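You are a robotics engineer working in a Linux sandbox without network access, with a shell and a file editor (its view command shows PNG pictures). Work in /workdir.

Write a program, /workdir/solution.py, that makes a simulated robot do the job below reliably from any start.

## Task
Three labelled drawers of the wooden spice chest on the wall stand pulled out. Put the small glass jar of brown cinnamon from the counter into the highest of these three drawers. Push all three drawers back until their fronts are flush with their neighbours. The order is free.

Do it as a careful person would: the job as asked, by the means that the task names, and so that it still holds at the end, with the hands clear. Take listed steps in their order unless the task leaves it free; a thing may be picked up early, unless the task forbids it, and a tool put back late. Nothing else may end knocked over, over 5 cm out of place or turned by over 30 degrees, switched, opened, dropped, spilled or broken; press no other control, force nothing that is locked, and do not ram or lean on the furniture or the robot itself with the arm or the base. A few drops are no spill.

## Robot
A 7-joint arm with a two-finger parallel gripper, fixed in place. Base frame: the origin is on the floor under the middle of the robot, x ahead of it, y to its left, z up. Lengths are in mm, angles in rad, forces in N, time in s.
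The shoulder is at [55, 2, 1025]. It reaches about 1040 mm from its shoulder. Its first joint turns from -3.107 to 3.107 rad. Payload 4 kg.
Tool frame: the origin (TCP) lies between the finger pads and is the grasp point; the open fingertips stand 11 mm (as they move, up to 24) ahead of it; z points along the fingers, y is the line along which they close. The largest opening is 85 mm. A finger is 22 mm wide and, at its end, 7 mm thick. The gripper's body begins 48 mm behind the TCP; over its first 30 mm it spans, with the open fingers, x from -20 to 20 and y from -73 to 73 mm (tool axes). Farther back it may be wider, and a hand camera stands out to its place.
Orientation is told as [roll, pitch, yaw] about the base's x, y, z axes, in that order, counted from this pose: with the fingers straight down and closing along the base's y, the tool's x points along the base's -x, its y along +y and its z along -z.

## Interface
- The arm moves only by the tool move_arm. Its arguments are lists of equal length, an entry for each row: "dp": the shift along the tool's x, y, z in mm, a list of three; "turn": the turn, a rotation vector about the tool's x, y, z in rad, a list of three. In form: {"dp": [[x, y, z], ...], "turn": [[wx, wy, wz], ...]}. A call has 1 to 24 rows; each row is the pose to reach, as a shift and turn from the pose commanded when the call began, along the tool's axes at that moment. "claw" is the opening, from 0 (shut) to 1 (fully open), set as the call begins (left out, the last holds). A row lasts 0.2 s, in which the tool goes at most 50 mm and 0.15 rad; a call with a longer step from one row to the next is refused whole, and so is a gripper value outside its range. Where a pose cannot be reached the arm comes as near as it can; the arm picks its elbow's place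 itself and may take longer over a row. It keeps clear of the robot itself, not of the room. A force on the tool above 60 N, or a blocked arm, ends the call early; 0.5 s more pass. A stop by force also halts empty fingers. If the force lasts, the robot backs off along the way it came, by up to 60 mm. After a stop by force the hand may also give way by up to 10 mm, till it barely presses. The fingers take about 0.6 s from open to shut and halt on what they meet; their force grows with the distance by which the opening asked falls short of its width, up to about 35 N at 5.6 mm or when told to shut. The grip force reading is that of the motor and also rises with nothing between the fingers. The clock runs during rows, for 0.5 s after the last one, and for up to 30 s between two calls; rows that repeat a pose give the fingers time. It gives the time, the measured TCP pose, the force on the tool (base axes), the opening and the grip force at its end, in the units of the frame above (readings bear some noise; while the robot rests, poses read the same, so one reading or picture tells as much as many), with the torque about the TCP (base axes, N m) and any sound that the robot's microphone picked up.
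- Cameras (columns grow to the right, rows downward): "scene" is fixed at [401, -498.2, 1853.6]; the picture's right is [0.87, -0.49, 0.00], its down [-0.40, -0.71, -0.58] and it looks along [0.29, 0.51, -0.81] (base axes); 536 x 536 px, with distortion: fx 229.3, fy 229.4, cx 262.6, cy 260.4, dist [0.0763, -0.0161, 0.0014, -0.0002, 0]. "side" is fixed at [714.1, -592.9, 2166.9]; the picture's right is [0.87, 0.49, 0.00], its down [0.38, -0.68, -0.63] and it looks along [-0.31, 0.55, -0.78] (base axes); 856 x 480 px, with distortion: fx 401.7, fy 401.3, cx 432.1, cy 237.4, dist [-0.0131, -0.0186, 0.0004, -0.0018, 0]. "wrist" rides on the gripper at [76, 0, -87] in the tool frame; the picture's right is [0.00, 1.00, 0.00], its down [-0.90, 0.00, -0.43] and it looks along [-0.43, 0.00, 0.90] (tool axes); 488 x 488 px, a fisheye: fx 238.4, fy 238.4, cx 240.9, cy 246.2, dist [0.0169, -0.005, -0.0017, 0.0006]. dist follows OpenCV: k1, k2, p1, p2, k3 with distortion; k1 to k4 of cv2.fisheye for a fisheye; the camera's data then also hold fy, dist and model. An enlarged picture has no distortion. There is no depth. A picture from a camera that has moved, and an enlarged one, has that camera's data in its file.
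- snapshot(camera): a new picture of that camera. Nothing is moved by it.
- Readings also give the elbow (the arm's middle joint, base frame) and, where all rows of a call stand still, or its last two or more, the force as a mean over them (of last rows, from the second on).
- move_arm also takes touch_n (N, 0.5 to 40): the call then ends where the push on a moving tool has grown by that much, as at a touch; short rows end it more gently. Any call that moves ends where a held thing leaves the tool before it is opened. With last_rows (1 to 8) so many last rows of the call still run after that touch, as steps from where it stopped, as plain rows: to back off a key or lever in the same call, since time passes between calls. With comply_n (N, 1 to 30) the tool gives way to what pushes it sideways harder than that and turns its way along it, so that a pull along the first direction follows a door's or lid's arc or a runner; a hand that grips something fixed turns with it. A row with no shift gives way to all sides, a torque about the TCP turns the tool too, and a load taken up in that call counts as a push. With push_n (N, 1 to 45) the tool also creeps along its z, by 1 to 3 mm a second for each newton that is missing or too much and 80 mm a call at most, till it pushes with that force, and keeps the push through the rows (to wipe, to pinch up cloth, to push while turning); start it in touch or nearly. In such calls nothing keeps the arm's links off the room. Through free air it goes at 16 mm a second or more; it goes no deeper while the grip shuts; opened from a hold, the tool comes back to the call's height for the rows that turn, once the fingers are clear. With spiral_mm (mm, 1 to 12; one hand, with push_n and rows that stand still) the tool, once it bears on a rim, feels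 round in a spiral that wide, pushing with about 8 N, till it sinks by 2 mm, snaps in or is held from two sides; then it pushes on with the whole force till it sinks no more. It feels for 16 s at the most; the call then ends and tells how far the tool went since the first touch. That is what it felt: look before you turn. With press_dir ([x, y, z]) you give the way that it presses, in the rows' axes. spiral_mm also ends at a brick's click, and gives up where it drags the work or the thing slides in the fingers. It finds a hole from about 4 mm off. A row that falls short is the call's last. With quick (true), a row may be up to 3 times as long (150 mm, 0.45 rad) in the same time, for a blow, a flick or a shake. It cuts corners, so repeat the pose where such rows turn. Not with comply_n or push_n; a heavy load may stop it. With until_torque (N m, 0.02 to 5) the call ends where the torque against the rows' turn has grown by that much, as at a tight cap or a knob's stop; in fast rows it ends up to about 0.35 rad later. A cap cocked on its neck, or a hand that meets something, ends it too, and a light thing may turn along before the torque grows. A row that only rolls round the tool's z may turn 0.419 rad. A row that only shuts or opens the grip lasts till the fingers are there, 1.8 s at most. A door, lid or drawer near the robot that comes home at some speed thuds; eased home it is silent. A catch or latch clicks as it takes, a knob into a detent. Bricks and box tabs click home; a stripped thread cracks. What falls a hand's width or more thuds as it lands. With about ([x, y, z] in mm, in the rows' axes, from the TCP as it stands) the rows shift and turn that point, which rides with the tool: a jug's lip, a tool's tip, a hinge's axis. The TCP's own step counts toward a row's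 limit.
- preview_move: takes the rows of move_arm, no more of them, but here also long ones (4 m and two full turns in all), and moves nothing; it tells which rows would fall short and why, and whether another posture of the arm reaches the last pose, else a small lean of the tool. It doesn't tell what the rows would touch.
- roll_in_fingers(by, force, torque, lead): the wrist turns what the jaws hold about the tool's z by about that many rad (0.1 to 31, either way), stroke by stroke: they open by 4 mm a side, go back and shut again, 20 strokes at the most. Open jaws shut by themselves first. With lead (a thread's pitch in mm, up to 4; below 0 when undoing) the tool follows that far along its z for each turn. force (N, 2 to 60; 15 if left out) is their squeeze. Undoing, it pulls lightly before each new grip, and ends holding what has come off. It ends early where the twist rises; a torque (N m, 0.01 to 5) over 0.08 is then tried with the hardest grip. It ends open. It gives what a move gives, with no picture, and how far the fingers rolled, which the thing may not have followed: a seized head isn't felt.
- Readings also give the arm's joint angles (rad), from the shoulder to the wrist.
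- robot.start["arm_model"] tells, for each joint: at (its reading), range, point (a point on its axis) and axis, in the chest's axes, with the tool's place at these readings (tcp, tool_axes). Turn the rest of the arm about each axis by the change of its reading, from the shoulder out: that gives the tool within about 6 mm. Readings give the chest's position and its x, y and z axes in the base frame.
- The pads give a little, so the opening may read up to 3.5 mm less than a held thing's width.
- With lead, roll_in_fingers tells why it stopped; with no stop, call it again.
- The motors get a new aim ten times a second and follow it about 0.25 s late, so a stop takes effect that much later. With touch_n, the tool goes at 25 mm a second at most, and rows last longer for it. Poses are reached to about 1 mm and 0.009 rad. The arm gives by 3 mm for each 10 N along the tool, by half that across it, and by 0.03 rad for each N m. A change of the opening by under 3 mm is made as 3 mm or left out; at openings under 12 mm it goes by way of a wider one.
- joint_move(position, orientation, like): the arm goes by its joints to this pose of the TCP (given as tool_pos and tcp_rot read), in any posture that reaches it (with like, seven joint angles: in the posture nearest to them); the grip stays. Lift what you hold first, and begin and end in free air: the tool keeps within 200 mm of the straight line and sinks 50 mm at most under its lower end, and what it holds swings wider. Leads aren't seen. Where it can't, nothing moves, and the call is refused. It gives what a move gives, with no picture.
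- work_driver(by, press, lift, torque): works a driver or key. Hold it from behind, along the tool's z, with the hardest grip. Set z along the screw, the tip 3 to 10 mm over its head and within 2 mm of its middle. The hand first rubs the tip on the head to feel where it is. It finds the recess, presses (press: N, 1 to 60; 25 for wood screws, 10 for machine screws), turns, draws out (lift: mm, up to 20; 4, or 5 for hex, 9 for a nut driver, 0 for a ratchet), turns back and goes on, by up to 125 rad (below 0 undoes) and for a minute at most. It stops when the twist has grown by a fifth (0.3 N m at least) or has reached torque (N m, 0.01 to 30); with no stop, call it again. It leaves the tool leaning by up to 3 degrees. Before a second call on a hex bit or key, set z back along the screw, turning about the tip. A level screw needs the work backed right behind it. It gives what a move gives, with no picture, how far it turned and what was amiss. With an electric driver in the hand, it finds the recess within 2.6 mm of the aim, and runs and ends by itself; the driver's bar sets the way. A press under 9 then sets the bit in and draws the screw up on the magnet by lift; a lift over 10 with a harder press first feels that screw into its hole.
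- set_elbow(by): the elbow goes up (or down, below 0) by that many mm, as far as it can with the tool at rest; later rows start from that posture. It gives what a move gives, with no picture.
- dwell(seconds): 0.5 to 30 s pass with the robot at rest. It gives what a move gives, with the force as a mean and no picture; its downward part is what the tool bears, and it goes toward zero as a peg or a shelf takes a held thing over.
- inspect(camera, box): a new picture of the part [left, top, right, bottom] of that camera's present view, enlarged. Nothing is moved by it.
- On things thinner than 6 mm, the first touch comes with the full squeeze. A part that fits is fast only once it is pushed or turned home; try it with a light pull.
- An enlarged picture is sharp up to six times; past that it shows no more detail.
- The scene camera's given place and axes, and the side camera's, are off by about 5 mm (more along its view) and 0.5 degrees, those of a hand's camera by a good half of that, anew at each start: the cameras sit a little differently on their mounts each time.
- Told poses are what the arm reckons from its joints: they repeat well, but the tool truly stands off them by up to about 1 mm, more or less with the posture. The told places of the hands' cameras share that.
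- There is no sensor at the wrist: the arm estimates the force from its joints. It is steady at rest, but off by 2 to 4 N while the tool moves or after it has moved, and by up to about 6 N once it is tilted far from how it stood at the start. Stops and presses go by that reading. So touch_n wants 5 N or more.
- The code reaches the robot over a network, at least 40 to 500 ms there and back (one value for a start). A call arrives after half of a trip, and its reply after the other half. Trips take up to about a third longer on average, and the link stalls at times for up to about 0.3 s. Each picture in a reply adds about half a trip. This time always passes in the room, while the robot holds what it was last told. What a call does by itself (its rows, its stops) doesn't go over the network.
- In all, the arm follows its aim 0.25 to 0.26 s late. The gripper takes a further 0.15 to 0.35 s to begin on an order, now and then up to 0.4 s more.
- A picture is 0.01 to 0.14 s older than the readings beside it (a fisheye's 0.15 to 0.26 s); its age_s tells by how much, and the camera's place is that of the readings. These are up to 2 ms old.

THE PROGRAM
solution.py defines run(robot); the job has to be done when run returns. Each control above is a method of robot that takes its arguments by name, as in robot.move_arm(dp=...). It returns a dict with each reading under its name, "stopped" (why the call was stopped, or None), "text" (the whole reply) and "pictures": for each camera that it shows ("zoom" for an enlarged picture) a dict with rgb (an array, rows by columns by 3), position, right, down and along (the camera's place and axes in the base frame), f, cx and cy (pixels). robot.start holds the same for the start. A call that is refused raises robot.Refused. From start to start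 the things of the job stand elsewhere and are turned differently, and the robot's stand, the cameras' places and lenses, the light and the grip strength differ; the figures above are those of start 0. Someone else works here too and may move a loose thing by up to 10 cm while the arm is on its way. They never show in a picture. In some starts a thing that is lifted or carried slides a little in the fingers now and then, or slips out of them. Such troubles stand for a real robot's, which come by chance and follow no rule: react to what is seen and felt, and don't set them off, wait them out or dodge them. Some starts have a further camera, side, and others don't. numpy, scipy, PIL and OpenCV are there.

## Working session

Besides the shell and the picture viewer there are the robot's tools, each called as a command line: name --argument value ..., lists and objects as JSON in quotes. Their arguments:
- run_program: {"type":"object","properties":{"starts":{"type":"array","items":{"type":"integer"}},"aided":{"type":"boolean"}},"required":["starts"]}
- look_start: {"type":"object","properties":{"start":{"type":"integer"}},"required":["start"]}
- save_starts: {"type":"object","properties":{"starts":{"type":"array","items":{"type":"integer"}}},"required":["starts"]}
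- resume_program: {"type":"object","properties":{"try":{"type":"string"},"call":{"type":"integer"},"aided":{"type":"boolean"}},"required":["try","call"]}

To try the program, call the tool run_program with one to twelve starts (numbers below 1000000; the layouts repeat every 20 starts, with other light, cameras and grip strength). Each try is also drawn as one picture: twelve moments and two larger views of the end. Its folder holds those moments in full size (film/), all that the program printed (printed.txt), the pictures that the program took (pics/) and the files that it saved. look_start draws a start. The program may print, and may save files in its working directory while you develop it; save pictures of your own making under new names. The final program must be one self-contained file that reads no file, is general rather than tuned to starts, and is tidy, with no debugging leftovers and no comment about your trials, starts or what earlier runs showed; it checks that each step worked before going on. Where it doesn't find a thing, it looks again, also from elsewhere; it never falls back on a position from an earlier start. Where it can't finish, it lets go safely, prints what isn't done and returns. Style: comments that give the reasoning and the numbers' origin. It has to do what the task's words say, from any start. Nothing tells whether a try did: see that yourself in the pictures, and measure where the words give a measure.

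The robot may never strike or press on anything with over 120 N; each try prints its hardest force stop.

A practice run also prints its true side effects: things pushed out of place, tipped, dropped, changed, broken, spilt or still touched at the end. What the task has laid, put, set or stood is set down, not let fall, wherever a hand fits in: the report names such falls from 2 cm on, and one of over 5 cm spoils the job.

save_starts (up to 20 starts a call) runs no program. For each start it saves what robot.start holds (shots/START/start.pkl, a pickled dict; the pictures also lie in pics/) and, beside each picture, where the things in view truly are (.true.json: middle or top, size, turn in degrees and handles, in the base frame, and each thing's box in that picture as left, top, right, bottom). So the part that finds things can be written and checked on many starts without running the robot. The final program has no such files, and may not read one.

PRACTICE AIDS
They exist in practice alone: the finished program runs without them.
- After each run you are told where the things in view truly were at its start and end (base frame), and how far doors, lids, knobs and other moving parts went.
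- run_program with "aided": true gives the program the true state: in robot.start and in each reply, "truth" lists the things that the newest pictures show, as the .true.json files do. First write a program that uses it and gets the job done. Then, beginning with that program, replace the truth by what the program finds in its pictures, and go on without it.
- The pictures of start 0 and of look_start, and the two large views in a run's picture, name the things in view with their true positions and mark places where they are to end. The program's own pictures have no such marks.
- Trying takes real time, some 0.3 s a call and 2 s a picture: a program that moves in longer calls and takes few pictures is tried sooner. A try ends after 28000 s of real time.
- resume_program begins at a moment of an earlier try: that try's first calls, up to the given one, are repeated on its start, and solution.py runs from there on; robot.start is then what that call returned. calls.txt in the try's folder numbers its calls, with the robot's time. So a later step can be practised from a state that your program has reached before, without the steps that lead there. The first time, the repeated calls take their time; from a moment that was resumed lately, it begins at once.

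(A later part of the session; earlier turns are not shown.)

run_program --starts '[2,3,5,7,8,13,17,24,26,29]' --aided true

```text
start 2: the program ran to its end; ended at 142 s after 79 calls; force stops 0; side effects: none; picture: runs/008_start2/film.png
truly, at the start (base frame, mm): cinnamon jar middle [483.0, -357.0, 909.0], turned 166.0 degrees; cinnamon drawer middle [308.0, 626.0, 1290.0], slid to 120.0 (shut 0.0, open 125.0); sugar drawer middle [549.0, 443.0, 1182.0], slid to 80.0 (shut 0.0, open 125.0); walnut drawer middle [428.0, 534.0, 1074.0], slid to 100.0 (shut 0.0, open 125.0); flour bowl middle [670.0, -175.0, 894.0], turned 135.0 degrees; chestnut middle [396.0, -339.0, 877.0], turned 135.0 degrees; dough mixer hook middle [870.0, 35.0, 970.0], turned to 0.0 degrees (shut 0.0, open 360.0); dough mixer head middle [923.0, -18.0, 1101.0], turned to -0.0 degrees (shut 0.0, open 55.0); mixer bowl middle [873.0, 32.0, 936.0], turned 135.0 degrees
truly, at the end (base frame, mm): cinnamon jar middle [408.0, 726.0, 1305.0], turned -102.0 degrees; cinnamon drawer middle [393.0, 711.0, 1290.0], slid to -0.0 (shut 0.0, open 125.0); sugar drawer middle [605.0, 499.0, 1182.0], slid to -0.0 (shut 0.0, open 125.0); walnut drawer middle [499.0, 605.0, 1074.0], slid to -0.0 (shut 0.0, open 125.0); sage drawer middle [499.0, 605.0, 1182.0], slid to 0.0 (shut 0.0, open 125.0); sugar cube middle [592.0, 517.0, 1161.0], turned -39.0 degrees; mahlab drawer middle [605.0, 499.0, 1290.0], slid to 0.0 (shut 0.0, open 125.0); aniseed drawer middle [499.0, 605.0, 1290.0], slid to 0.0 (shut 0.0, open 125.0); sugar cube middle [611.0, 538.0, 1161.0], turned -25.0 degrees; bay leaf drawer middle [605.0, 499.0, 1074.0], slid to 0.0 (shut 0.0, open 125.0); walnut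 middle [513.0, 599.0, 1062.0], turned -43.0 degrees; walnut middle [475.0, 638.0, 1062.0], turned -58.0 degrees; tea drawer middle [711.0, 393.0, 1182.0], slid to -0.0 (shut 0.0, open 125.0); linden drawer middle [393.0, 711.0, 1182.0], slid to 0.0 (shut 0.0, open 125.0); soap drawer middle [711.0, 393.0, 1290.0], slid to 0.0 (shut 0.0, open 125.0); olive oil soap middle [717.0, 428.0, 1279.0], turned -45.0 degrees
truly, parts that move: cinnamon drawer slides from 0 (shut) to 125 (open) mm: 120 at the start, -0 to 121 on the way, -0 at the end; sugar drawer slides from 0 (shut) to 125 (open) mm: 80 at the start, -0 to 80 on the way, -0 at the end; walnut drawer slides from 0 (shut) to 125 (open) mm: 100 at the start, -0 to 100 on the way, -0 at the end; dough mixer hook turns from 0 (shut) to 360 (open) degrees: 0 at the start, 0 to 0 on the way, 0 at the end; dough mixer head turns from 0 (shut) to 55 (open) degrees: -0 at the start, -0 to -0 on the way, -0 at the end; tea drawer slides from 0 (shut) to 125 (open) mm: -0 at the start, -0 to -0 on the way, -0 at the end; soap drawer slides from 0 (shut) to 125 (open) mm: 0 at the start, 0 to 0 on the way, 0 at the end; clove drawer slides from 0 (shut) to 125 (open) mm: 0 at the start, 0 to 0 on the way, 0 at the end

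start 3: the program ran to its end; ended at 131 s after 69 calls; force stops 0; side effects: none; picture: runs/008_start3/film.png
truly, at the start (base frame, mm): cinnamon jar middle [21.0, -613.0, 909.0], turned -66.0 degrees; cinnamon drawer middle [461.0, 125.0, 1290.0], slid to 120.0 (shut 0.0, open 125.0); sugar drawer middle [501.0, -175.0, 1182.0], slid to 80.0 (shut 0.0, open 125.0); walnut drawer middle [481.0, -25.0, 1074.0], slid to 100.0 (shut 0.0, open 125.0); sugar cube middle [504.0, -153.0, 1161.0], turned -84.0 degrees; tea drawer middle [581.0, -325.0, 1182.0], slid to -0.0 (shut 0.0, open 125.0); clove drawer middle [581.0, -325.0, 1074.0], slid to 0.0 (shut 0.0, open 125.0); sugar cube middle [506.0, -122.0, 1161.0], turned -102.0 degrees; bay leaf drawer middle [581.0, -175.0, 1074.0], slid to 0.0 (shut 0.0, open 125.0); soap drawer middle [581.0, -325.0, 1290.0], slid to 0.0 (shut 0.0, open 125.0); mahlab drawer middle [581.0, -175.0, 1290.0], slid to 0.0 (shut 0.0, open 125.0); walnut middle [486.0, -40.0, 1062.0], turned -88.0 degrees; walnut middle [538.0, -39.0, 1062.0], turned -107.0 degrees; walnut middle [487.0, 16.0, 1062.0], turned -103.0 degrees; sage drawer middle [581.0, -25.0, 1182.0], slid to 0.0 (shut 0.0, open 125.0); walnut middle [537.0, 12.0, 1062.0], turned -99.0 degrees
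truly, at the end (base frame, mm): cinnamon jar middle [603.0, 125.0, 1305.0], turned 28.0 degrees; cinnamon drawer middle [581.0, 125.0, 1290.0], slid to -0.0 (shut 0.0, open 125.0); sugar drawer middle [581.0, -175.0, 1182.0], slid to -0.0 (shut 0.0, open 125.0); walnut drawer middle [581.0, -25.0, 1074.0], slid to -0.0 (shut 0.0, open 125.0); aniseed drawer middle [581.0, -25.0, 1290.0], slid to 0.0 (shut 0.0, open 125.0); mahlab drawer middle [581.0, -175.0, 1290.0], slid to 0.0 (shut 0.0, open 125.0); sage drawer middle [581.0, -25.0, 1182.0], slid to 0.0 (shut 0.0, open 125.0); sugar cube middle [586.0, -122.0, 1161.0], turned -102.0 degrees; sugar cube middle [584.0, -153.0, 1161.0], turned -84.0 degrees; bay leaf drawer middle [581.0, -175.0, 1074.0], slid to 0.0 (shut 0.0, open 125.0); walnut middle [586.0, -40.0, 1062.0], turned -88.0 degrees; walnut middle [587.0, 16.0, 1062.0], turned -103.0 degrees; soap drawer middle [581.0, -325.0, 1290.0], slid to 0.0 (shut 0.0, open 125.0); linden drawer middle [581.0, 125.0, 1182.0], slid to 0.0 (shut 0.0, open 125.0); tea drawer middle [581.0, -325.0, 1182.0], slid to -0.0 (shut 0.0, open 125.0); garlic drawer middle [581.0, 125.0, 1074.0], slid to 0.0 (shut 0.0, open 125.0)
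truly, parts that move: cinnamon drawer slides from 0 (shut) to 125 (open) mm: 120 at the start, -0 to 120 on the way, -0 at the end; sugar drawer slides from 0 (shut) to 125 (open) mm: 80 at the start, -0 to 80 on the way, -0 at the end; walnut drawer slides from 0 (shut) to 125 (open) mm: 100 at the start, -0 to 100 on the way, -0 at the end; tea drawer slides from 0 (shut) to 125 (open) mm: -0 at the start, -0 to -0 on the way, -0 at the end; clove drawer slides from 0 (shut) to 125 (open) mm: 0 at the start, 0 to 0 on the way, 0 at the end; bay leaf drawer slides from 0 (shut) to 125 (open) mm: 0 at the start, 0 to 0 on the way, 0 at the end; soap drawer slides from 0 (shut) to 125 (open) mm: 0 at the start, 0 to 0 on the way, 0 at the end; mahlab drawer slides from 0 (shut) to 125 (open) mm: 0 at the start, 0 to 0 on the way, 0 at the end

start 5: the program ran to its end; ended at 117 s after 66 calls; force stops 0; side effects: none; picture: runs/008_start5/film.png
truly, at the start (base frame, mm): cinnamon jar middle [203.0, -529.0, 909.0], turned 167.0 degrees; cinnamon drawer middle [461.0, 125.0, 1290.0], slid to 120.0 (shut 0.0, open 125.0); sugar drawer middle [501.0, -175.0, 1182.0], slid to 80.0 (shut 0.0, open 125.0); walnut drawer middle [481.0, -25.0, 1074.0], slid to 100.0 (shut 0.0, open 125.0); sugar cube middle [504.0, -153.0, 1161.0], turned -84.0 degrees; sugar cube middle [506.0, -122.0, 1161.0], turned -102.0 degrees; tea drawer middle [581.0, -325.0, 1182.0], slid to -0.0 (shut 0.0, open 125.0); clove drawer middle [581.0, -325.0, 1074.0], slid to 0.0 (shut 0.0, open 125.0); sugar cube middle [536.0, -124.0, 1161.0], turned -73.0 degrees; bay leaf drawer middle [581.0, -175.0, 1074.0], slid to 0.0 (shut 0.0, open 125.0); soap drawer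 middle [581.0, -325.0, 1290.0], slid to 0.0 (shut 0.0, open 125.0); walnut middle [486.0, -40.0, 1062.0], turned -88.0 degrees; mahlab drawer middle [581.0, -175.0, 1290.0], slid to 0.0 (shut 0.0, open 125.0); walnut middle [538.0, -39.0, 1062.0], turned -107.0 degrees; walnut middle [487.0, 16.0, 1062.0], turned -103.0 degrees; sage drawer middle [581.0, -25.0, 1182.0], slid to 0.0 (shut 0.0, open 125.0)
truly, at the end (base frame, mm): cinnamon jar middle [601.0, 126.0, 1305.0], turned -145.0 degrees; cinnamon drawer middle [581.0, 125.0, 1290.0], slid to -0.0 (shut 0.0, open 125.0); sugar drawer middle [581.0, -175.0, 1182.0], slid to -0.0 (shut 0.0, open 125.0); walnut drawer middle [581.0, -25.0, 1074.0], slid to -0.0 (shut 0.0, open 125.0); aniseed drawer middle [581.0, -25.0, 1290.0], slid to 0.0 (shut 0.0, open 125.0); mahlab drawer middle [581.0, -175.0, 1290.0], slid to 0.0 (shut 0.0, open 125.0); sage drawer middle [581.0, -25.0, 1182.0], slid to 0.0 (shut 0.0, open 125.0); sugar cube middle [586.0, -122.0, 1161.0], turned -102.0 degrees; sugar cube middle [584.0, -153.0, 1161.0], turned -84.0 degrees; sugar cube middle [616.0, -124.0, 1161.0], turned -73.0 degrees; bay leaf drawer middle [581.0, -175.0, 1074.0], slid to 0.0 (shut 0.0, open 125.0); walnut middle [586.0, -40.0, 1062.0], turned -88.0 degrees; soap drawer middle [581.0, -325.0, 1290.0], slid to 0.0 (shut 0.0, open 125.0); linden drawer middle [581.0, 125.0, 1182.0], slid to 0.0 (shut 0.0, open 125.0); tea drawer middle [581.0, -325.0, 1182.0], slid to -0.0 (shut 0.0, open 125.0); walnut middle [587.0, 16.0, 1062.0], turned -103.0 degrees
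truly, parts that move: cinnamon drawer slides from 0 (shut) to 125 (open) mm: 120 at the start, -0 to 120 on the way, -0 at the end; sugar drawer slides from 0 (shut) to 125 (open) mm: 80 at the start, -0 to 80 on the way, -0 at the end; walnut drawer slides from 0 (shut) to 125 (open) mm: 100 at the start, -0 to 100 on the way, -0 at the end; tea drawer slides from 0 (shut) to 125 (open) mm: -0 at the start, -0 to -0 on the way, -0 at the end; clove drawer slides from 0 (shut) to 125 (open) mm: 0 at the start, 0 to 0 on the way, 0 at the end; bay leaf drawer slides from 0 (shut) to 125 (open) mm: 0 at the start, 0 to 0 on the way, 0 at the end; soap drawer slides from 0 (shut) to 125 (open) mm: 0 at the start, 0 to 0 on the way, 0 at the end; mahlab drawer slides from 0 (shut) to 125 (open) mm: 0 at the start, 0 to 0 on the way, 0 at the end

start 7: the program crashed; ended at 67 s after 38 calls; force stops 0; side effects: none; picture: runs/008_start7/film.png
truly, at the start (base frame, mm): cinnamon jar middle [704.0, -104.0, 909.0], turned 139.0 degrees; cinnamon drawer middle [450.0, 556.0, 1290.0], slid to 120.0 (shut 0.0, open 125.0); sugar drawer middle [690.0, 372.0, 1182.0], slid to 80.0 (shut 0.0, open 125.0); walnut drawer middle [570.0, 464.0, 1074.0], slid to 100.0 (shut 0.0, open 125.0)
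truly, at the end (base frame, mm): cinnamon jar middle [672.0, -124.0, 891.0], turned 179.0 degrees; cinnamon drawer middle [450.0, 556.0, 1290.0], slid to 120.0 (shut 0.0, open 125.0); sugar drawer middle [747.0, 428.0, 1182.0], slid to -0.0 (shut 0.0, open 125.0); walnut drawer middle [641.0, 534.0, 1074.0], slid to -0.0 (shut 0.0, open 125.0); flour bowl middle [812.0, -246.0, 894.0], turned 135.0 degrees; chestnut middle [537.0, -410.0, 877.0], turned 135.0 degrees; dough mixer hook middle [1011.0, -36.0, 970.0], turned to 0.0 degrees (shut 0.0, open 360.0); dough mixer head middle [1064.0, -88.0, 1101.0], turned to -0.0 degrees (shut 0.0, open 55.0); mixer bowl middle [1015.0, -39.0, 936.0], turned 135.0 degrees
truly, parts that move: cinnamon drawer slides from 0 (shut) to 125 (open) mm: 120 at the start, 120 to 120 on the way, 120 at the end; sugar drawer slides from 0 (shut) to 125 (open) mm: 80 at the start, -0 to 80 on the way, -0 at the end; walnut drawer slides from 0 (shut) to 125 (open) mm: 100 at the start, -0 to 100 on the way, -0 at the end; mahlab drawer slides from 0 (shut) to 125 (open) mm: 0 at the start, 0 to 0 on the way, 0 at the end; bay leaf drawer slides from 0 (shut) to 125 (open) mm: 0 at the start, 0 to 0 on the way, 0 at the end; tea drawer slides from 0 (shut) to 125 (open) mm: -0 at the start, -0 to -0 on the way, -0 at the end; sage drawer slides from 0 (shut) to 125 (open) mm: 0 at the start, 0 to 0 on the way, 0 at the end; soap drawer slides from 0 (shut) to 125 (open) mm: 0 at the start, 0 to 0 on the way, 0 at the end
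Traceback (most recent call last):
  File "solution.py", line 347, in run
    try: job(robot, m, chest, snap, seen)
         ~~~^^^^^^^^^^^^^^^^^^^^^^^^^^^^^
  File "solution.py", line 400, in job
    if not poses: raise Trouble('no grasp')
                  ^^^^^^^^^^^^^^^^^^^^^^^^^
<run_path>.Trouble: no grasp

start 8: the program ran to its end; ended at 112 s after 64 calls; force stops 0; side effects: none; picture: runs/008_start8/film.png
truly, at the start (base frame, mm): cinnamon jar middle [-13.0, -566.0, 909.0], turned 160.0 degrees; cinnamon drawer middle [411.0, 75.0, 1290.0], slid to 120.0 (shut 0.0, open 125.0); sugar drawer middle [451.0, -225.0, 1182.0], slid to 80.0 (shut 0.0, open 125.0); walnut drawer middle [431.0, -75.0, 1074.0], slid to 100.0 (shut 0.0, open 125.0); linden drawer middle [531.0, 75.0, 1182.0], slid to 0.0 (shut 0.0, open 125.0); garlic drawer middle [531.0, 75.0, 1074.0], slid to 0.0 (shut 0.0, open 125.0); walnut middle [437.0, -34.0, 1062.0], turned -103.0 degrees; walnut middle [487.0, -38.0, 1062.0], turned -99.0 degrees; walnut middle [436.0, -90.0, 1062.0], turned -88.0 degrees; sage drawer middle [531.0, -75.0, 1182.0], slid to 0.0 (shut 0.0, open 125.0); walnut middle [488.0, -89.0, 1062.0], turned -107.0 degrees; aniseed drawer middle [531.0, -75.0, 1290.0], slid to 0.0 (shut 0.0, open 125.0); sugar cube middle [456.0, -172.0, 1161.0], turned -102.0 degrees
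truly, at the end (base frame, mm): cinnamon jar middle [551.0, 75.0, 1305.0], turned -103.0 degrees; cinnamon drawer middle [531.0, 75.0, 1290.0], slid to -0.0 (shut 0.0, open 125.0); sugar drawer middle [531.0, -225.0, 1182.0], slid to -0.0 (shut 0.0, open 125.0); walnut drawer middle [531.0, -75.0, 1074.0], slid to -0.0 (shut 0.0, open 125.0); mahlab drawer middle [531.0, -225.0, 1290.0], slid to 0.0 (shut 0.0, open 125.0); aniseed drawer middle [531.0, -75.0, 1290.0], slid to 0.0 (shut 0.0, open 125.0); sage drawer middle [531.0, -75.0, 1182.0], slid to 0.0 (shut 0.0, open 125.0); sugar cube middle [536.0, -172.0, 1161.0], turned -102.0 degrees; sugar cube middle [534.0, -203.0, 1161.0], turned -84.0 degrees; sugar cube middle [566.0, -174.0, 1161.0], turned -73.0 degrees; sugar cube middle [563.0, -202.0, 1161.0], turned -70.0 degrees; bay leaf drawer middle [531.0, -225.0, 1074.0], slid to 0.0 (shut 0.0, open 125.0); walnut middle [536.0, -90.0, 1062.0], turned -88.0 degrees; soap drawer middle [531.0, -375.0, 1290.0], slid to 0.0 (shut 0.0, open 125.0); tea drawer middle [531.0, -375.0, 1182.0], slid to -0.0 (shut 0.0, open 125.0); linden drawer middle [531.0, 75.0, 1182.0], slid to 0.0 (shut 0.0, open 125.0)
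truly, parts that move: cinnamon drawer slides from 0 (shut) to 125 (open) mm: 120 at the start, -0 to 120 on the way, -0 at the end; sugar drawer slides from 0 (shut) to 125 (open) mm: 80 at the start, -0 to 80 on the way, -0 at the end; walnut drawer slides from 0 (shut) to 125 (open) mm: 100 at the start, -0 to 100 on the way, -0 at the end; linden drawer slides from 0 (shut) to 125 (open) mm: 0 at the start, 0 to 0 on the way, 0 at the end; garlic drawer slides from 0 (shut) to 125 (open) mm: 0 at the start, 0 to 0 on the way, 0 at the end; sage drawer slides from 0 (shut) to 125 (open) mm: 0 at the start, 0 to 0 on the way, 0 at the end; aniseed drawer slides from 0 (shut) to 125 (open) mm: 0 at the start, 0 to 0 on the way, 0 at the end; mahlab drawer slides from 0 (shut) to 125 (open) mm: 0 at the start, 0 to 0 on the way, 0 at the end

start 13: the program ran to its end; ended at 104 s after 63 calls; force stops 0; side effects: none; picture: runs/008_start13/film.png
truly, at the start (base frame, mm): cinnamon jar middle [462.0, -565.0, 909.0], turned 78.0 degrees; cinnamon drawer middle [711.0, 75.0, 1290.0], slid to 120.0 (shut 0.0, open 125.0); sugar drawer middle [751.0, -225.0, 1182.0], slid to 80.0 (shut 0.0, open 125.0); walnut drawer middle [731.0, -75.0, 1074.0], slid to 100.0 (shut 0.0, open 125.0); walnut middle [736.0, -90.0, 1062.0], turned -88.0 degrees; walnut middle [737.0, -34.0, 1062.0], turned -103.0 degrees; sugar cube middle [756.0, -172.0, 1161.0], turned -102.0 degrees; sugar cube middle [754.0, -203.0, 1161.0], turned -84.0 degrees; walnut middle [787.0, -38.0, 1062.0], turned -99.0 degrees; sugar cube middle [786.0, -174.0, 1161.0], turned -73.0 degrees; sugar cube middle [783.0, -202.0, 1161.0], turned -70.0 degrees; sage drawer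 middle [831.0, -75.0, 1182.0], slid to 0.0 (shut 0.0, open 125.0); bay leaf drawer middle [831.0, -225.0, 1074.0], slid to 0.0 (shut 0.0, open 125.0); aniseed drawer middle [831.0, -75.0, 1290.0], slid to 0.0 (shut 0.0, open 125.0); linden drawer middle [831.0, 75.0, 1182.0], slid to 0.0 (shut 0.0, open 125.0); garlic drawer middle [831.0, 75.0, 1074.0], slid to 0.0 (shut 0.0, open 125.0)
truly, at the end (base frame, mm): cinnamon jar middle [850.0, 74.0, 1305.0], turned 134.0 degrees; cinnamon drawer middle [831.0, 75.0, 1290.0], slid to -0.0 (shut 0.0, open 125.0); sugar drawer middle [831.0, -225.0, 1182.0], slid to -0.0 (shut 0.0, open 125.0); walnut drawer middle [831.0, -75.0, 1074.0], slid to -0.0 (shut 0.0, open 125.0); sage drawer middle [831.0, -75.0, 1182.0], slid to 0.0 (shut 0.0, open 125.0); sugar cube middle [834.0, -203.0, 1161.0], turned -84.0 degrees; aniseed drawer middle [831.0, -75.0, 1290.0], slid to 0.0 (shut 0.0, open 125.0); mahlab drawer middle [831.0, -225.0, 1290.0], slid to 0.0 (shut 0.0, open 125.0); bay leaf drawer middle [831.0, -225.0, 1074.0], slid to 0.0 (shut 0.0, open 125.0); walnut middle [836.0, -90.0, 1062.0], turned -88.0 degrees; walnut middle [837.0, -34.0, 1062.0], turned -103.0 degrees; linden drawer middle [831.0, 75.0, 1182.0], slid to 0.0 (shut 0.0, open 125.0); tea drawer middle [831.0, -375.0, 1182.0], slid to -0.0 (shut 0.0, open 125.0); soap drawer middle [831.0, -375.0, 1290.0], slid to 0.0 (shut 0.0, open 125.0); olive oil soap middle [860.0, -354.0, 1279.0], turned -90.0 degrees; walnut middle [888.0, -89.0, 1062.0], turned -107.0 degrees
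truly, parts that move: cinnamon drawer slides from 0 (shut) to 125 (open) mm: 120 at the start, -0 to 120.5 on the way, -0 at the end; sugar drawer slides from 0 (shut) to 125 (open) mm: 80 at the start, -0 to 80 on the way, -0 at the end; walnut drawer slides from 0 (shut) to 125 (open) mm: 100 at the start, -0 to 100 on the way, -0 at the end; sage drawer slides from 0 (shut) to 125 (open) mm: 0 at the start, 0 to 0 on the way, 0 at the end; bay leaf drawer slides from 0 (shut) to 125 (open) mm: 0 at the start, 0 to 0 on the way, 0 at the end; aniseed drawer slides from 0 (shut) to 125 (open) mm: 0 at the start, 0 to 0 on the way, 0 at the end; linden drawer slides from 0 (shut) to 125 (open) mm: 0 at the start, 0 to 0 on the way, 0 at the end; garlic drawer slides from 0 (shut) to 125 (open) mm: 0 at the start, 0 to 0 on the way, 0 at the end

start 17: the program ran to its end; ended at 122 s after 73 calls; force stops 0; side effects: none; picture: runs/008_start17/film.png
truly, at the start (base frame, mm): cinnamon jar middle [68.0, -648.0, 909.0], turned 112.0 degrees; cinnamon drawer middle [661.0, 25.0, 1290.0], slid to 120.0 (shut 0.0, open 125.0); sugar drawer middle [701.0, -275.0, 1182.0], slid to 80.0 (shut 0.0, open 125.0); walnut drawer middle [681.0, -125.0, 1074.0], slid to 100.0 (shut 0.0, open 125.0); walnut middle [687.0, -84.0, 1062.0], turned -103.0 degrees; linden drawer middle [781.0, 25.0, 1182.0], slid to 0.0 (shut 0.0, open 125.0); garlic drawer middle [781.0, 25.0, 1074.0], slid to 0.0 (shut 0.0, open 125.0); walnut middle [686.0, -140.0, 1062.0], turned -88.0 degrees; walnut middle [737.0, -88.0, 1062.0], turned -99.0 degrees; walnut middle [738.0, -139.0, 1062.0], turned -107.0 degrees; sage drawer middle [781.0, -125.0, 1182.0], slid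 to 0.0 (shut 0.0, open 125.0); aniseed drawer middle [781.0, -125.0, 1290.0], slid to 0.0 (shut 0.0, open 125.0); sugar cube middle [736.0, -224.0, 1161.0], turned -73.0 degrees; sugar cube middle [733.0, -252.0, 1161.0], turned -70.0 degrees
truly, at the end (base frame, mm): cinnamon jar middle [800.0, 26.0, 1305.0], turned -157.0 degrees; cinnamon drawer middle [781.0, 25.0, 1290.0], slid to -0.0 (shut 0.0, open 125.0); sugar drawer middle [781.0, -275.0, 1182.0], slid to -0.0 (shut 0.0, open 125.0); walnut drawer middle [781.0, -125.0, 1074.0], slid to -0.0 (shut 0.0, open 125.0); sage drawer middle [781.0, -125.0, 1182.0], slid to 0.0 (shut 0.0, open 125.0); mahlab drawer middle [781.0, -275.0, 1290.0], slid to 0.0 (shut 0.0, open 125.0); aniseed drawer middle [781.0, -125.0, 1290.0], slid to 0.0 (shut 0.0, open 125.0); sugar cube middle [816.0, -224.0, 1161.0], turned -73.0 degrees; sugar cube middle [813.0, -252.0, 1161.0], turned -70.0 degrees; bay leaf drawer middle [781.0, -275.0, 1074.0], slid to 0.0 (shut 0.0, open 125.0); walnut middle [786.0, -140.0, 1062.0], turned -88.0 degrees; walnut middle [787.0, -84.0, 1062.0], turned -103.0 degrees; tea drawer middle [781.0, -425.0, 1182.0], slid to -0.0 (shut 0.0, open 125.0); linden drawer middle [781.0, 25.0, 1182.0], slid to 0.0 (shut 0.0, open 125.0); soap drawer middle [781.0, -425.0, 1290.0], slid to 0.0 (shut 0.0, open 125.0); olive oil soap middle [810.0, -404.0, 1279.0], turned -90.0 degrees
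truly, parts that move: cinnamon drawer slides from 0 (shut) to 125 (open) mm: 120 at the start, -0 to 120 on the way, -0 at the end; sugar drawer slides from 0 (shut) to 125 (open) mm: 80 at the start, -0 to 80 on the way, -0 at the end; walnut drawer slides from 0 (shut) to 125 (open) mm: 100 at the start, -0 to 100 on the way, -0 at the end; linden drawer slides from 0 (shut) to 125 (open) mm: 0 at the start, 0 to 0 on the way, 0 at the end; garlic drawer slides from 0 (shut) to 125 (open) mm: 0 at the start, 0 to 0 on the way, 0 at the end; sage drawer slides from 0 (shut) to 125 (open) mm: 0 at the start, 0 to 0 on the way, 0 at the end; aniseed drawer slides from 0 (shut) to 125 (open) mm: 0 at the start, 0 to 0 on the way, 0 at the end; bay leaf drawer slides from 0 (shut) to 125 (open) mm: 0 at the start, 0 to 0 on the way, 0 at the end

start 24: the program ran to its end; ended at 115 s after 68 calls; force stops 0; side effects: none; picture: runs/008_start24/film.png
truly, at the start (base frame, mm): cinnamon jar middle [32.0, -710.0, 909.0], turned 51.0 degrees; cinnamon drawer middle [511.0, 175.0, 1290.0], slid to 120.0 (shut 0.0, open 125.0); sugar drawer middle [551.0, -125.0, 1182.0], slid to 80.0 (shut 0.0, open 125.0); walnut drawer middle [531.0, 25.0, 1074.0], slid to 100.0 (shut 0.0, open 125.0); walnut middle [536.0, 10.0, 1062.0], turned -88.0 degrees; sugar cube middle [554.0, -103.0, 1161.0], turned -84.0 degrees; walnut middle [537.0, 66.0, 1062.0], turned -103.0 degrees; sugar cube middle [583.0, -102.0, 1161.0], turned -70.0 degrees; walnut middle [588.0, 11.0, 1062.0], turned -107.0 degrees; walnut middle [587.0, 62.0, 1062.0], turned -99.0 degrees; sage drawer middle [631.0, 25.0, 1182.0], slid to 0.0 (shut 0.0, open 125.0); bay leaf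 drawer middle [631.0, -125.0, 1074.0], slid to 0.0 (shut 0.0, open 125.0); aniseed drawer middle [631.0, 25.0, 1290.0], slid to 0.0 (shut 0.0, open 125.0); mahlab drawer middle [631.0, -125.0, 1290.0], slid to 0.0 (shut 0.0, open 125.0); linden drawer middle [631.0, 175.0, 1182.0], slid to 0.0 (shut 0.0, open 125.0); garlic drawer middle [631.0, 175.0, 1074.0], slid to 0.0 (shut 0.0, open 125.0)
truly, at the end (base frame, mm): cinnamon jar middle [651.0, 174.0, 1305.0], turned 143.0 degrees; cinnamon drawer middle [631.0, 175.0, 1290.0], slid to -0.0 (shut 0.0, open 125.0); sugar drawer middle [631.0, -125.0, 1182.0], slid to -0.0 (shut 0.0, open 125.0); walnut drawer middle [631.0, 25.0, 1074.0], slid to -0.0 (shut 0.0, open 125.0); mahlab drawer middle [631.0, -125.0, 1290.0], slid to 0.0 (shut 0.0, open 125.0); aniseed drawer middle [631.0, 25.0, 1290.0], slid to 0.0 (shut 0.0, open 125.0); sage drawer middle [631.0, 25.0, 1182.0], slid to 0.0 (shut 0.0, open 125.0); sugar cube middle [634.0, -103.0, 1161.0], turned -84.0 degrees; sugar cube middle [663.0, -102.0, 1161.0], turned -70.0 degrees; bay leaf drawer middle [631.0, -125.0, 1074.0], slid to 0.0 (shut 0.0, open 125.0); walnut middle [636.0, 10.0, 1062.0], turned -88.0 degrees; walnut middle [637.0, 66.0, 1062.0], turned -103.0 degrees; soap drawer middle [631.0, -275.0, 1290.0], slid to 0.0 (shut 0.0, open 125.0); tea drawer middle [631.0, -275.0, 1182.0], slid to -0.0 (shut 0.0, open 125.0); linden drawer middle [631.0, 175.0, 1182.0], slid to 0.0 (shut 0.0, open 125.0); olive oil soap middle [660.0, -254.0, 1279.0], turned -90.0 degrees
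truly, parts that move: cinnamon drawer slides from 0 (shut) to 125 (open) mm: 120 at the start, -0 to 120 on the way, -0 at the end; sugar drawer slides from 0 (shut) to 125 (open) mm: 80 at the start, -0 to 80 on the way, -0 at the end; walnut drawer slides from 0 (shut) to 125 (open) mm: 100 at the start, -0 to 100 on the way, -0 at the end; sage drawer slides from 0 (shut) to 125 (open) mm: 0 at the start, 0 to 0 on the way, 0 at the end; bay leaf drawer slides from 0 (shut) to 125 (open) mm: 0 at the start, 0 to 0 on the way, 0 at the end; aniseed drawer slides from 0 (shut) to 125 (open) mm: 0 at the start, 0 to 0 on the way, 0 at the end; mahlab drawer slides from 0 (shut) to 125 (open) mm: 0 at the start, 0 to 0 on the way, 0 at the end; linden drawer slides from 0 (shut) to 125 (open) mm: 0 at the start, 0 to 0 on the way, 0 at the end

start 26: the program ran to its end; ended at 112 s after 64 calls; force stops 0; side effects: none; picture: runs/008_start26/film.png
truly, at the start (base frame, mm): cinnamon jar middle [617.0, -436.0, 909.0], turned -56.0 degrees; cinnamon drawer middle [450.0, 485.0, 1290.0], slid to 120.0 (shut 0.0, open 125.0); sugar drawer middle [690.0, 301.0, 1182.0], slid to 80.0 (shut 0.0, open 125.0); walnut drawer middle [570.0, 393.0, 1074.0], slid to 100.0 (shut 0.0, open 125.0)
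truly, at the end (base frame, mm): cinnamon jar middle [548.0, 584.0, 1305.0], turned 27.0 degrees; cinnamon drawer middle [534.0, 570.0, 1290.0], slid to -0.0 (shut 0.0, open 125.0); sugar drawer middle [747.0, 358.0, 1182.0], slid to -0.0 (shut 0.0, open 125.0); walnut drawer middle [641.0, 464.0, 1074.0], slid to -0.0 (shut 0.0, open 125.0); sage drawer middle [641.0, 464.0, 1182.0], slid to 0.0 (shut 0.0, open 125.0); aniseed drawer middle [641.0, 464.0, 1290.0], slid to 0.0 (shut 0.0, open 125.0); mahlab drawer middle [747.0, 358.0, 1290.0], slid to 0.0 (shut 0.0, open 125.0); bay leaf drawer middle [747.0, 358.0, 1074.0], slid to 0.0 (shut 0.0, open 125.0); walnut middle [655.0, 457.0, 1062.0], turned -43.0 degrees; walnut middle [616.0, 497.0, 1062.0], turned -58.0 degrees; linden drawer middle [534.0, 570.0, 1182.0], slid to 0.0 (shut 0.0, open 125.0); tea drawer middle [853.0, 252.0, 1182.0], slid to -0.0 (shut 0.0, open 125.0); soap drawer middle [853.0, 252.0, 1290.0], slid to 0.0 (shut 0.0, open 125.0); olive oil soap middle [858.0, 287.0, 1279.0], turned -45.0 degrees; walnut middle [691.0, 495.0, 1062.0], turned -62.0 degrees; garlic drawer middle [534.0, 570.0, 1074.0], slid to 0.0 (shut 0.0, open 125.0)
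truly, parts that move: cinnamon drawer slides from 0 (shut) to 125 (open) mm: 120 at the start, -0 to 120 on the way, -0 at the end; sugar drawer slides from 0 (shut) to 125 (open) mm: 80 at the start, -0 to 80 on the way, -0 at the end; walnut drawer slides from 0 (shut) to 125 (open) mm: 100 at the start, -0 to 100 on the way, -0 at the end; aniseed drawer slides from 0 (shut) to 125 (open) mm: 0 at the start, 0 to 0 on the way, 0 at the end; mahlab drawer slides from 0 (shut) to 125 (open) mm: 0 at the start, 0 to 0 on the way, 0 at the end; sage drawer slides from 0 (shut) to 125 (open) mm: 0 at the start, 0 to 0 on the way, 0 at the end; linden drawer slides from 0 (shut) to 125 (open) mm: 0 at the start, 0 to 0 on the way, 0 at the end; garlic drawer slides from 0 (shut) to 125 (open) mm: 0 at the start, 0 to 0 on the way, 0 at the end

start 29: the program ran to its end; ended at 137 s after 79 calls; force stops 0; side effects: none; picture: runs/008_start29/film.png
truly, at the start (base frame, mm): cinnamon jar middle [54.0, -680.0, 909.0], turned 162.0 degrees; cinnamon drawer middle [611.0, 175.0, 1290.0], slid to 120.0 (shut 0.0, open 125.0); sugar drawer middle [651.0, -125.0, 1182.0], slid to 80.0 (shut 0.0, open 125.0); walnut drawer middle [631.0, 25.0, 1074.0], slid to 100.0 (shut 0.0, open 125.0); walnut middle [636.0, 10.0, 1062.0], turned -88.0 degrees; walnut middle [637.0, 66.0, 1062.0], turned -103.0 degrees; sugar cube middle [683.0, -102.0, 1161.0], turned -70.0 degrees; walnut middle [688.0, 11.0, 1062.0], turned -107.0 degrees; walnut middle [687.0, 62.0, 1062.0], turned -99.0 degrees; sage drawer middle [731.0, 25.0, 1182.0], slid to 0.0 (shut 0.0, open 125.0); bay leaf drawer middle [731.0, -125.0, 1074.0], slid to 0.0 (shut 0.0, open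 125.0); aniseed drawer middle [731.0, 25.0, 1290.0], slid to 0.0 (shut 0.0, open 125.0); mahlab drawer middle [731.0, -125.0, 1290.0], slid to 0.0 (shut 0.0, open 125.0); linden drawer middle [731.0, 175.0, 1182.0], slid to 0.0 (shut 0.0, open 125.0); garlic drawer middle [731.0, 175.0, 1074.0], slid to 0.0 (shut 0.0, open 125.0); tea drawer middle [731.0, -275.0, 1182.0], slid to -0.0 (shut 0.0, open 125.0)
truly, at the end (base frame, mm): cinnamon jar middle [754.0, 174.0, 1305.0], turned -108.0 degrees; cinnamon drawer middle [731.0, 175.0, 1290.0], slid to -0.0 (shut 0.0, open 125.0); sugar drawer middle [731.0, -125.0, 1182.0], slid to -0.0 (shut 0.0, open 125.0); walnut drawer middle [731.0, 25.0, 1074.0], slid to -0.0 (shut 0.0, open 125.0); aniseed drawer middle [731.0, 25.0, 1290.0], slid to 0.0 (shut 0.0, open 125.0); mahlab drawer middle [731.0, -125.0, 1290.0], slid to 0.0 (shut 0.0, open 125.0); sage drawer middle [731.0, 25.0, 1182.0], slid to 0.0 (shut 0.0, open 125.0); sugar cube middle [763.0, -102.0, 1161.0], turned -70.0 degrees; bay leaf drawer middle [731.0, -125.0, 1074.0], slid to 0.0 (shut 0.0, open 125.0); walnut middle [736.0, 10.0, 1062.0], turned -88.0 degrees; walnut middle [737.0, 66.0, 1062.0], turned -103.0 degrees; soap drawer middle [731.0, -275.0, 1290.0], slid to 0.0 (shut 0.0, open 125.0); linden drawer middle [731.0, 175.0, 1182.0], slid to 0.0 (shut 0.0, open 125.0); tea drawer middle [731.0, -275.0, 1182.0], slid to -0.0 (shut 0.0, open 125.0); olive oil soap middle [760.0, -254.0, 1279.0], turned -90.0 degrees; garlic drawer middle [731.0, 175.0, 1074.0], slid to 0.0 (shut 0.0, open 125.0)
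truly, parts that move: cinnamon drawer slides from 0 (shut) to 125 (open) mm: 120 at the start, -0 to 120 on the way, -0 at the end; sugar drawer slides from 0 (shut) to 125 (open) mm: 80 at the start, -0 to 80 on the way, -0 at the end; walnut drawer slides from 0 (shut) to 125 (open) mm: 100 at the start, -0 to 100 on the way, -0 at the end; sage drawer slides from 0 (shut) to 125 (open) mm: 0 at the start, 0 to 0 on the way, 0 at the end; bay leaf drawer slides from 0 (shut) to 125 (open) mm: 0 at the start, 0 to 0 on the way, 0 at the end; aniseed drawer slides from 0 (shut) to 125 (open) mm: 0 at the start, 0 to 0 on the way, 0 at the end; mahlab drawer slides from 0 (shut) to 125 (open) mm: 0 at the start, 0 to 0 on the way, 0 at the end; linden drawer slides from 0 (shut) to 125 (open) mm: 0 at the start, 0 to 0 on the way, 0 at the end
```

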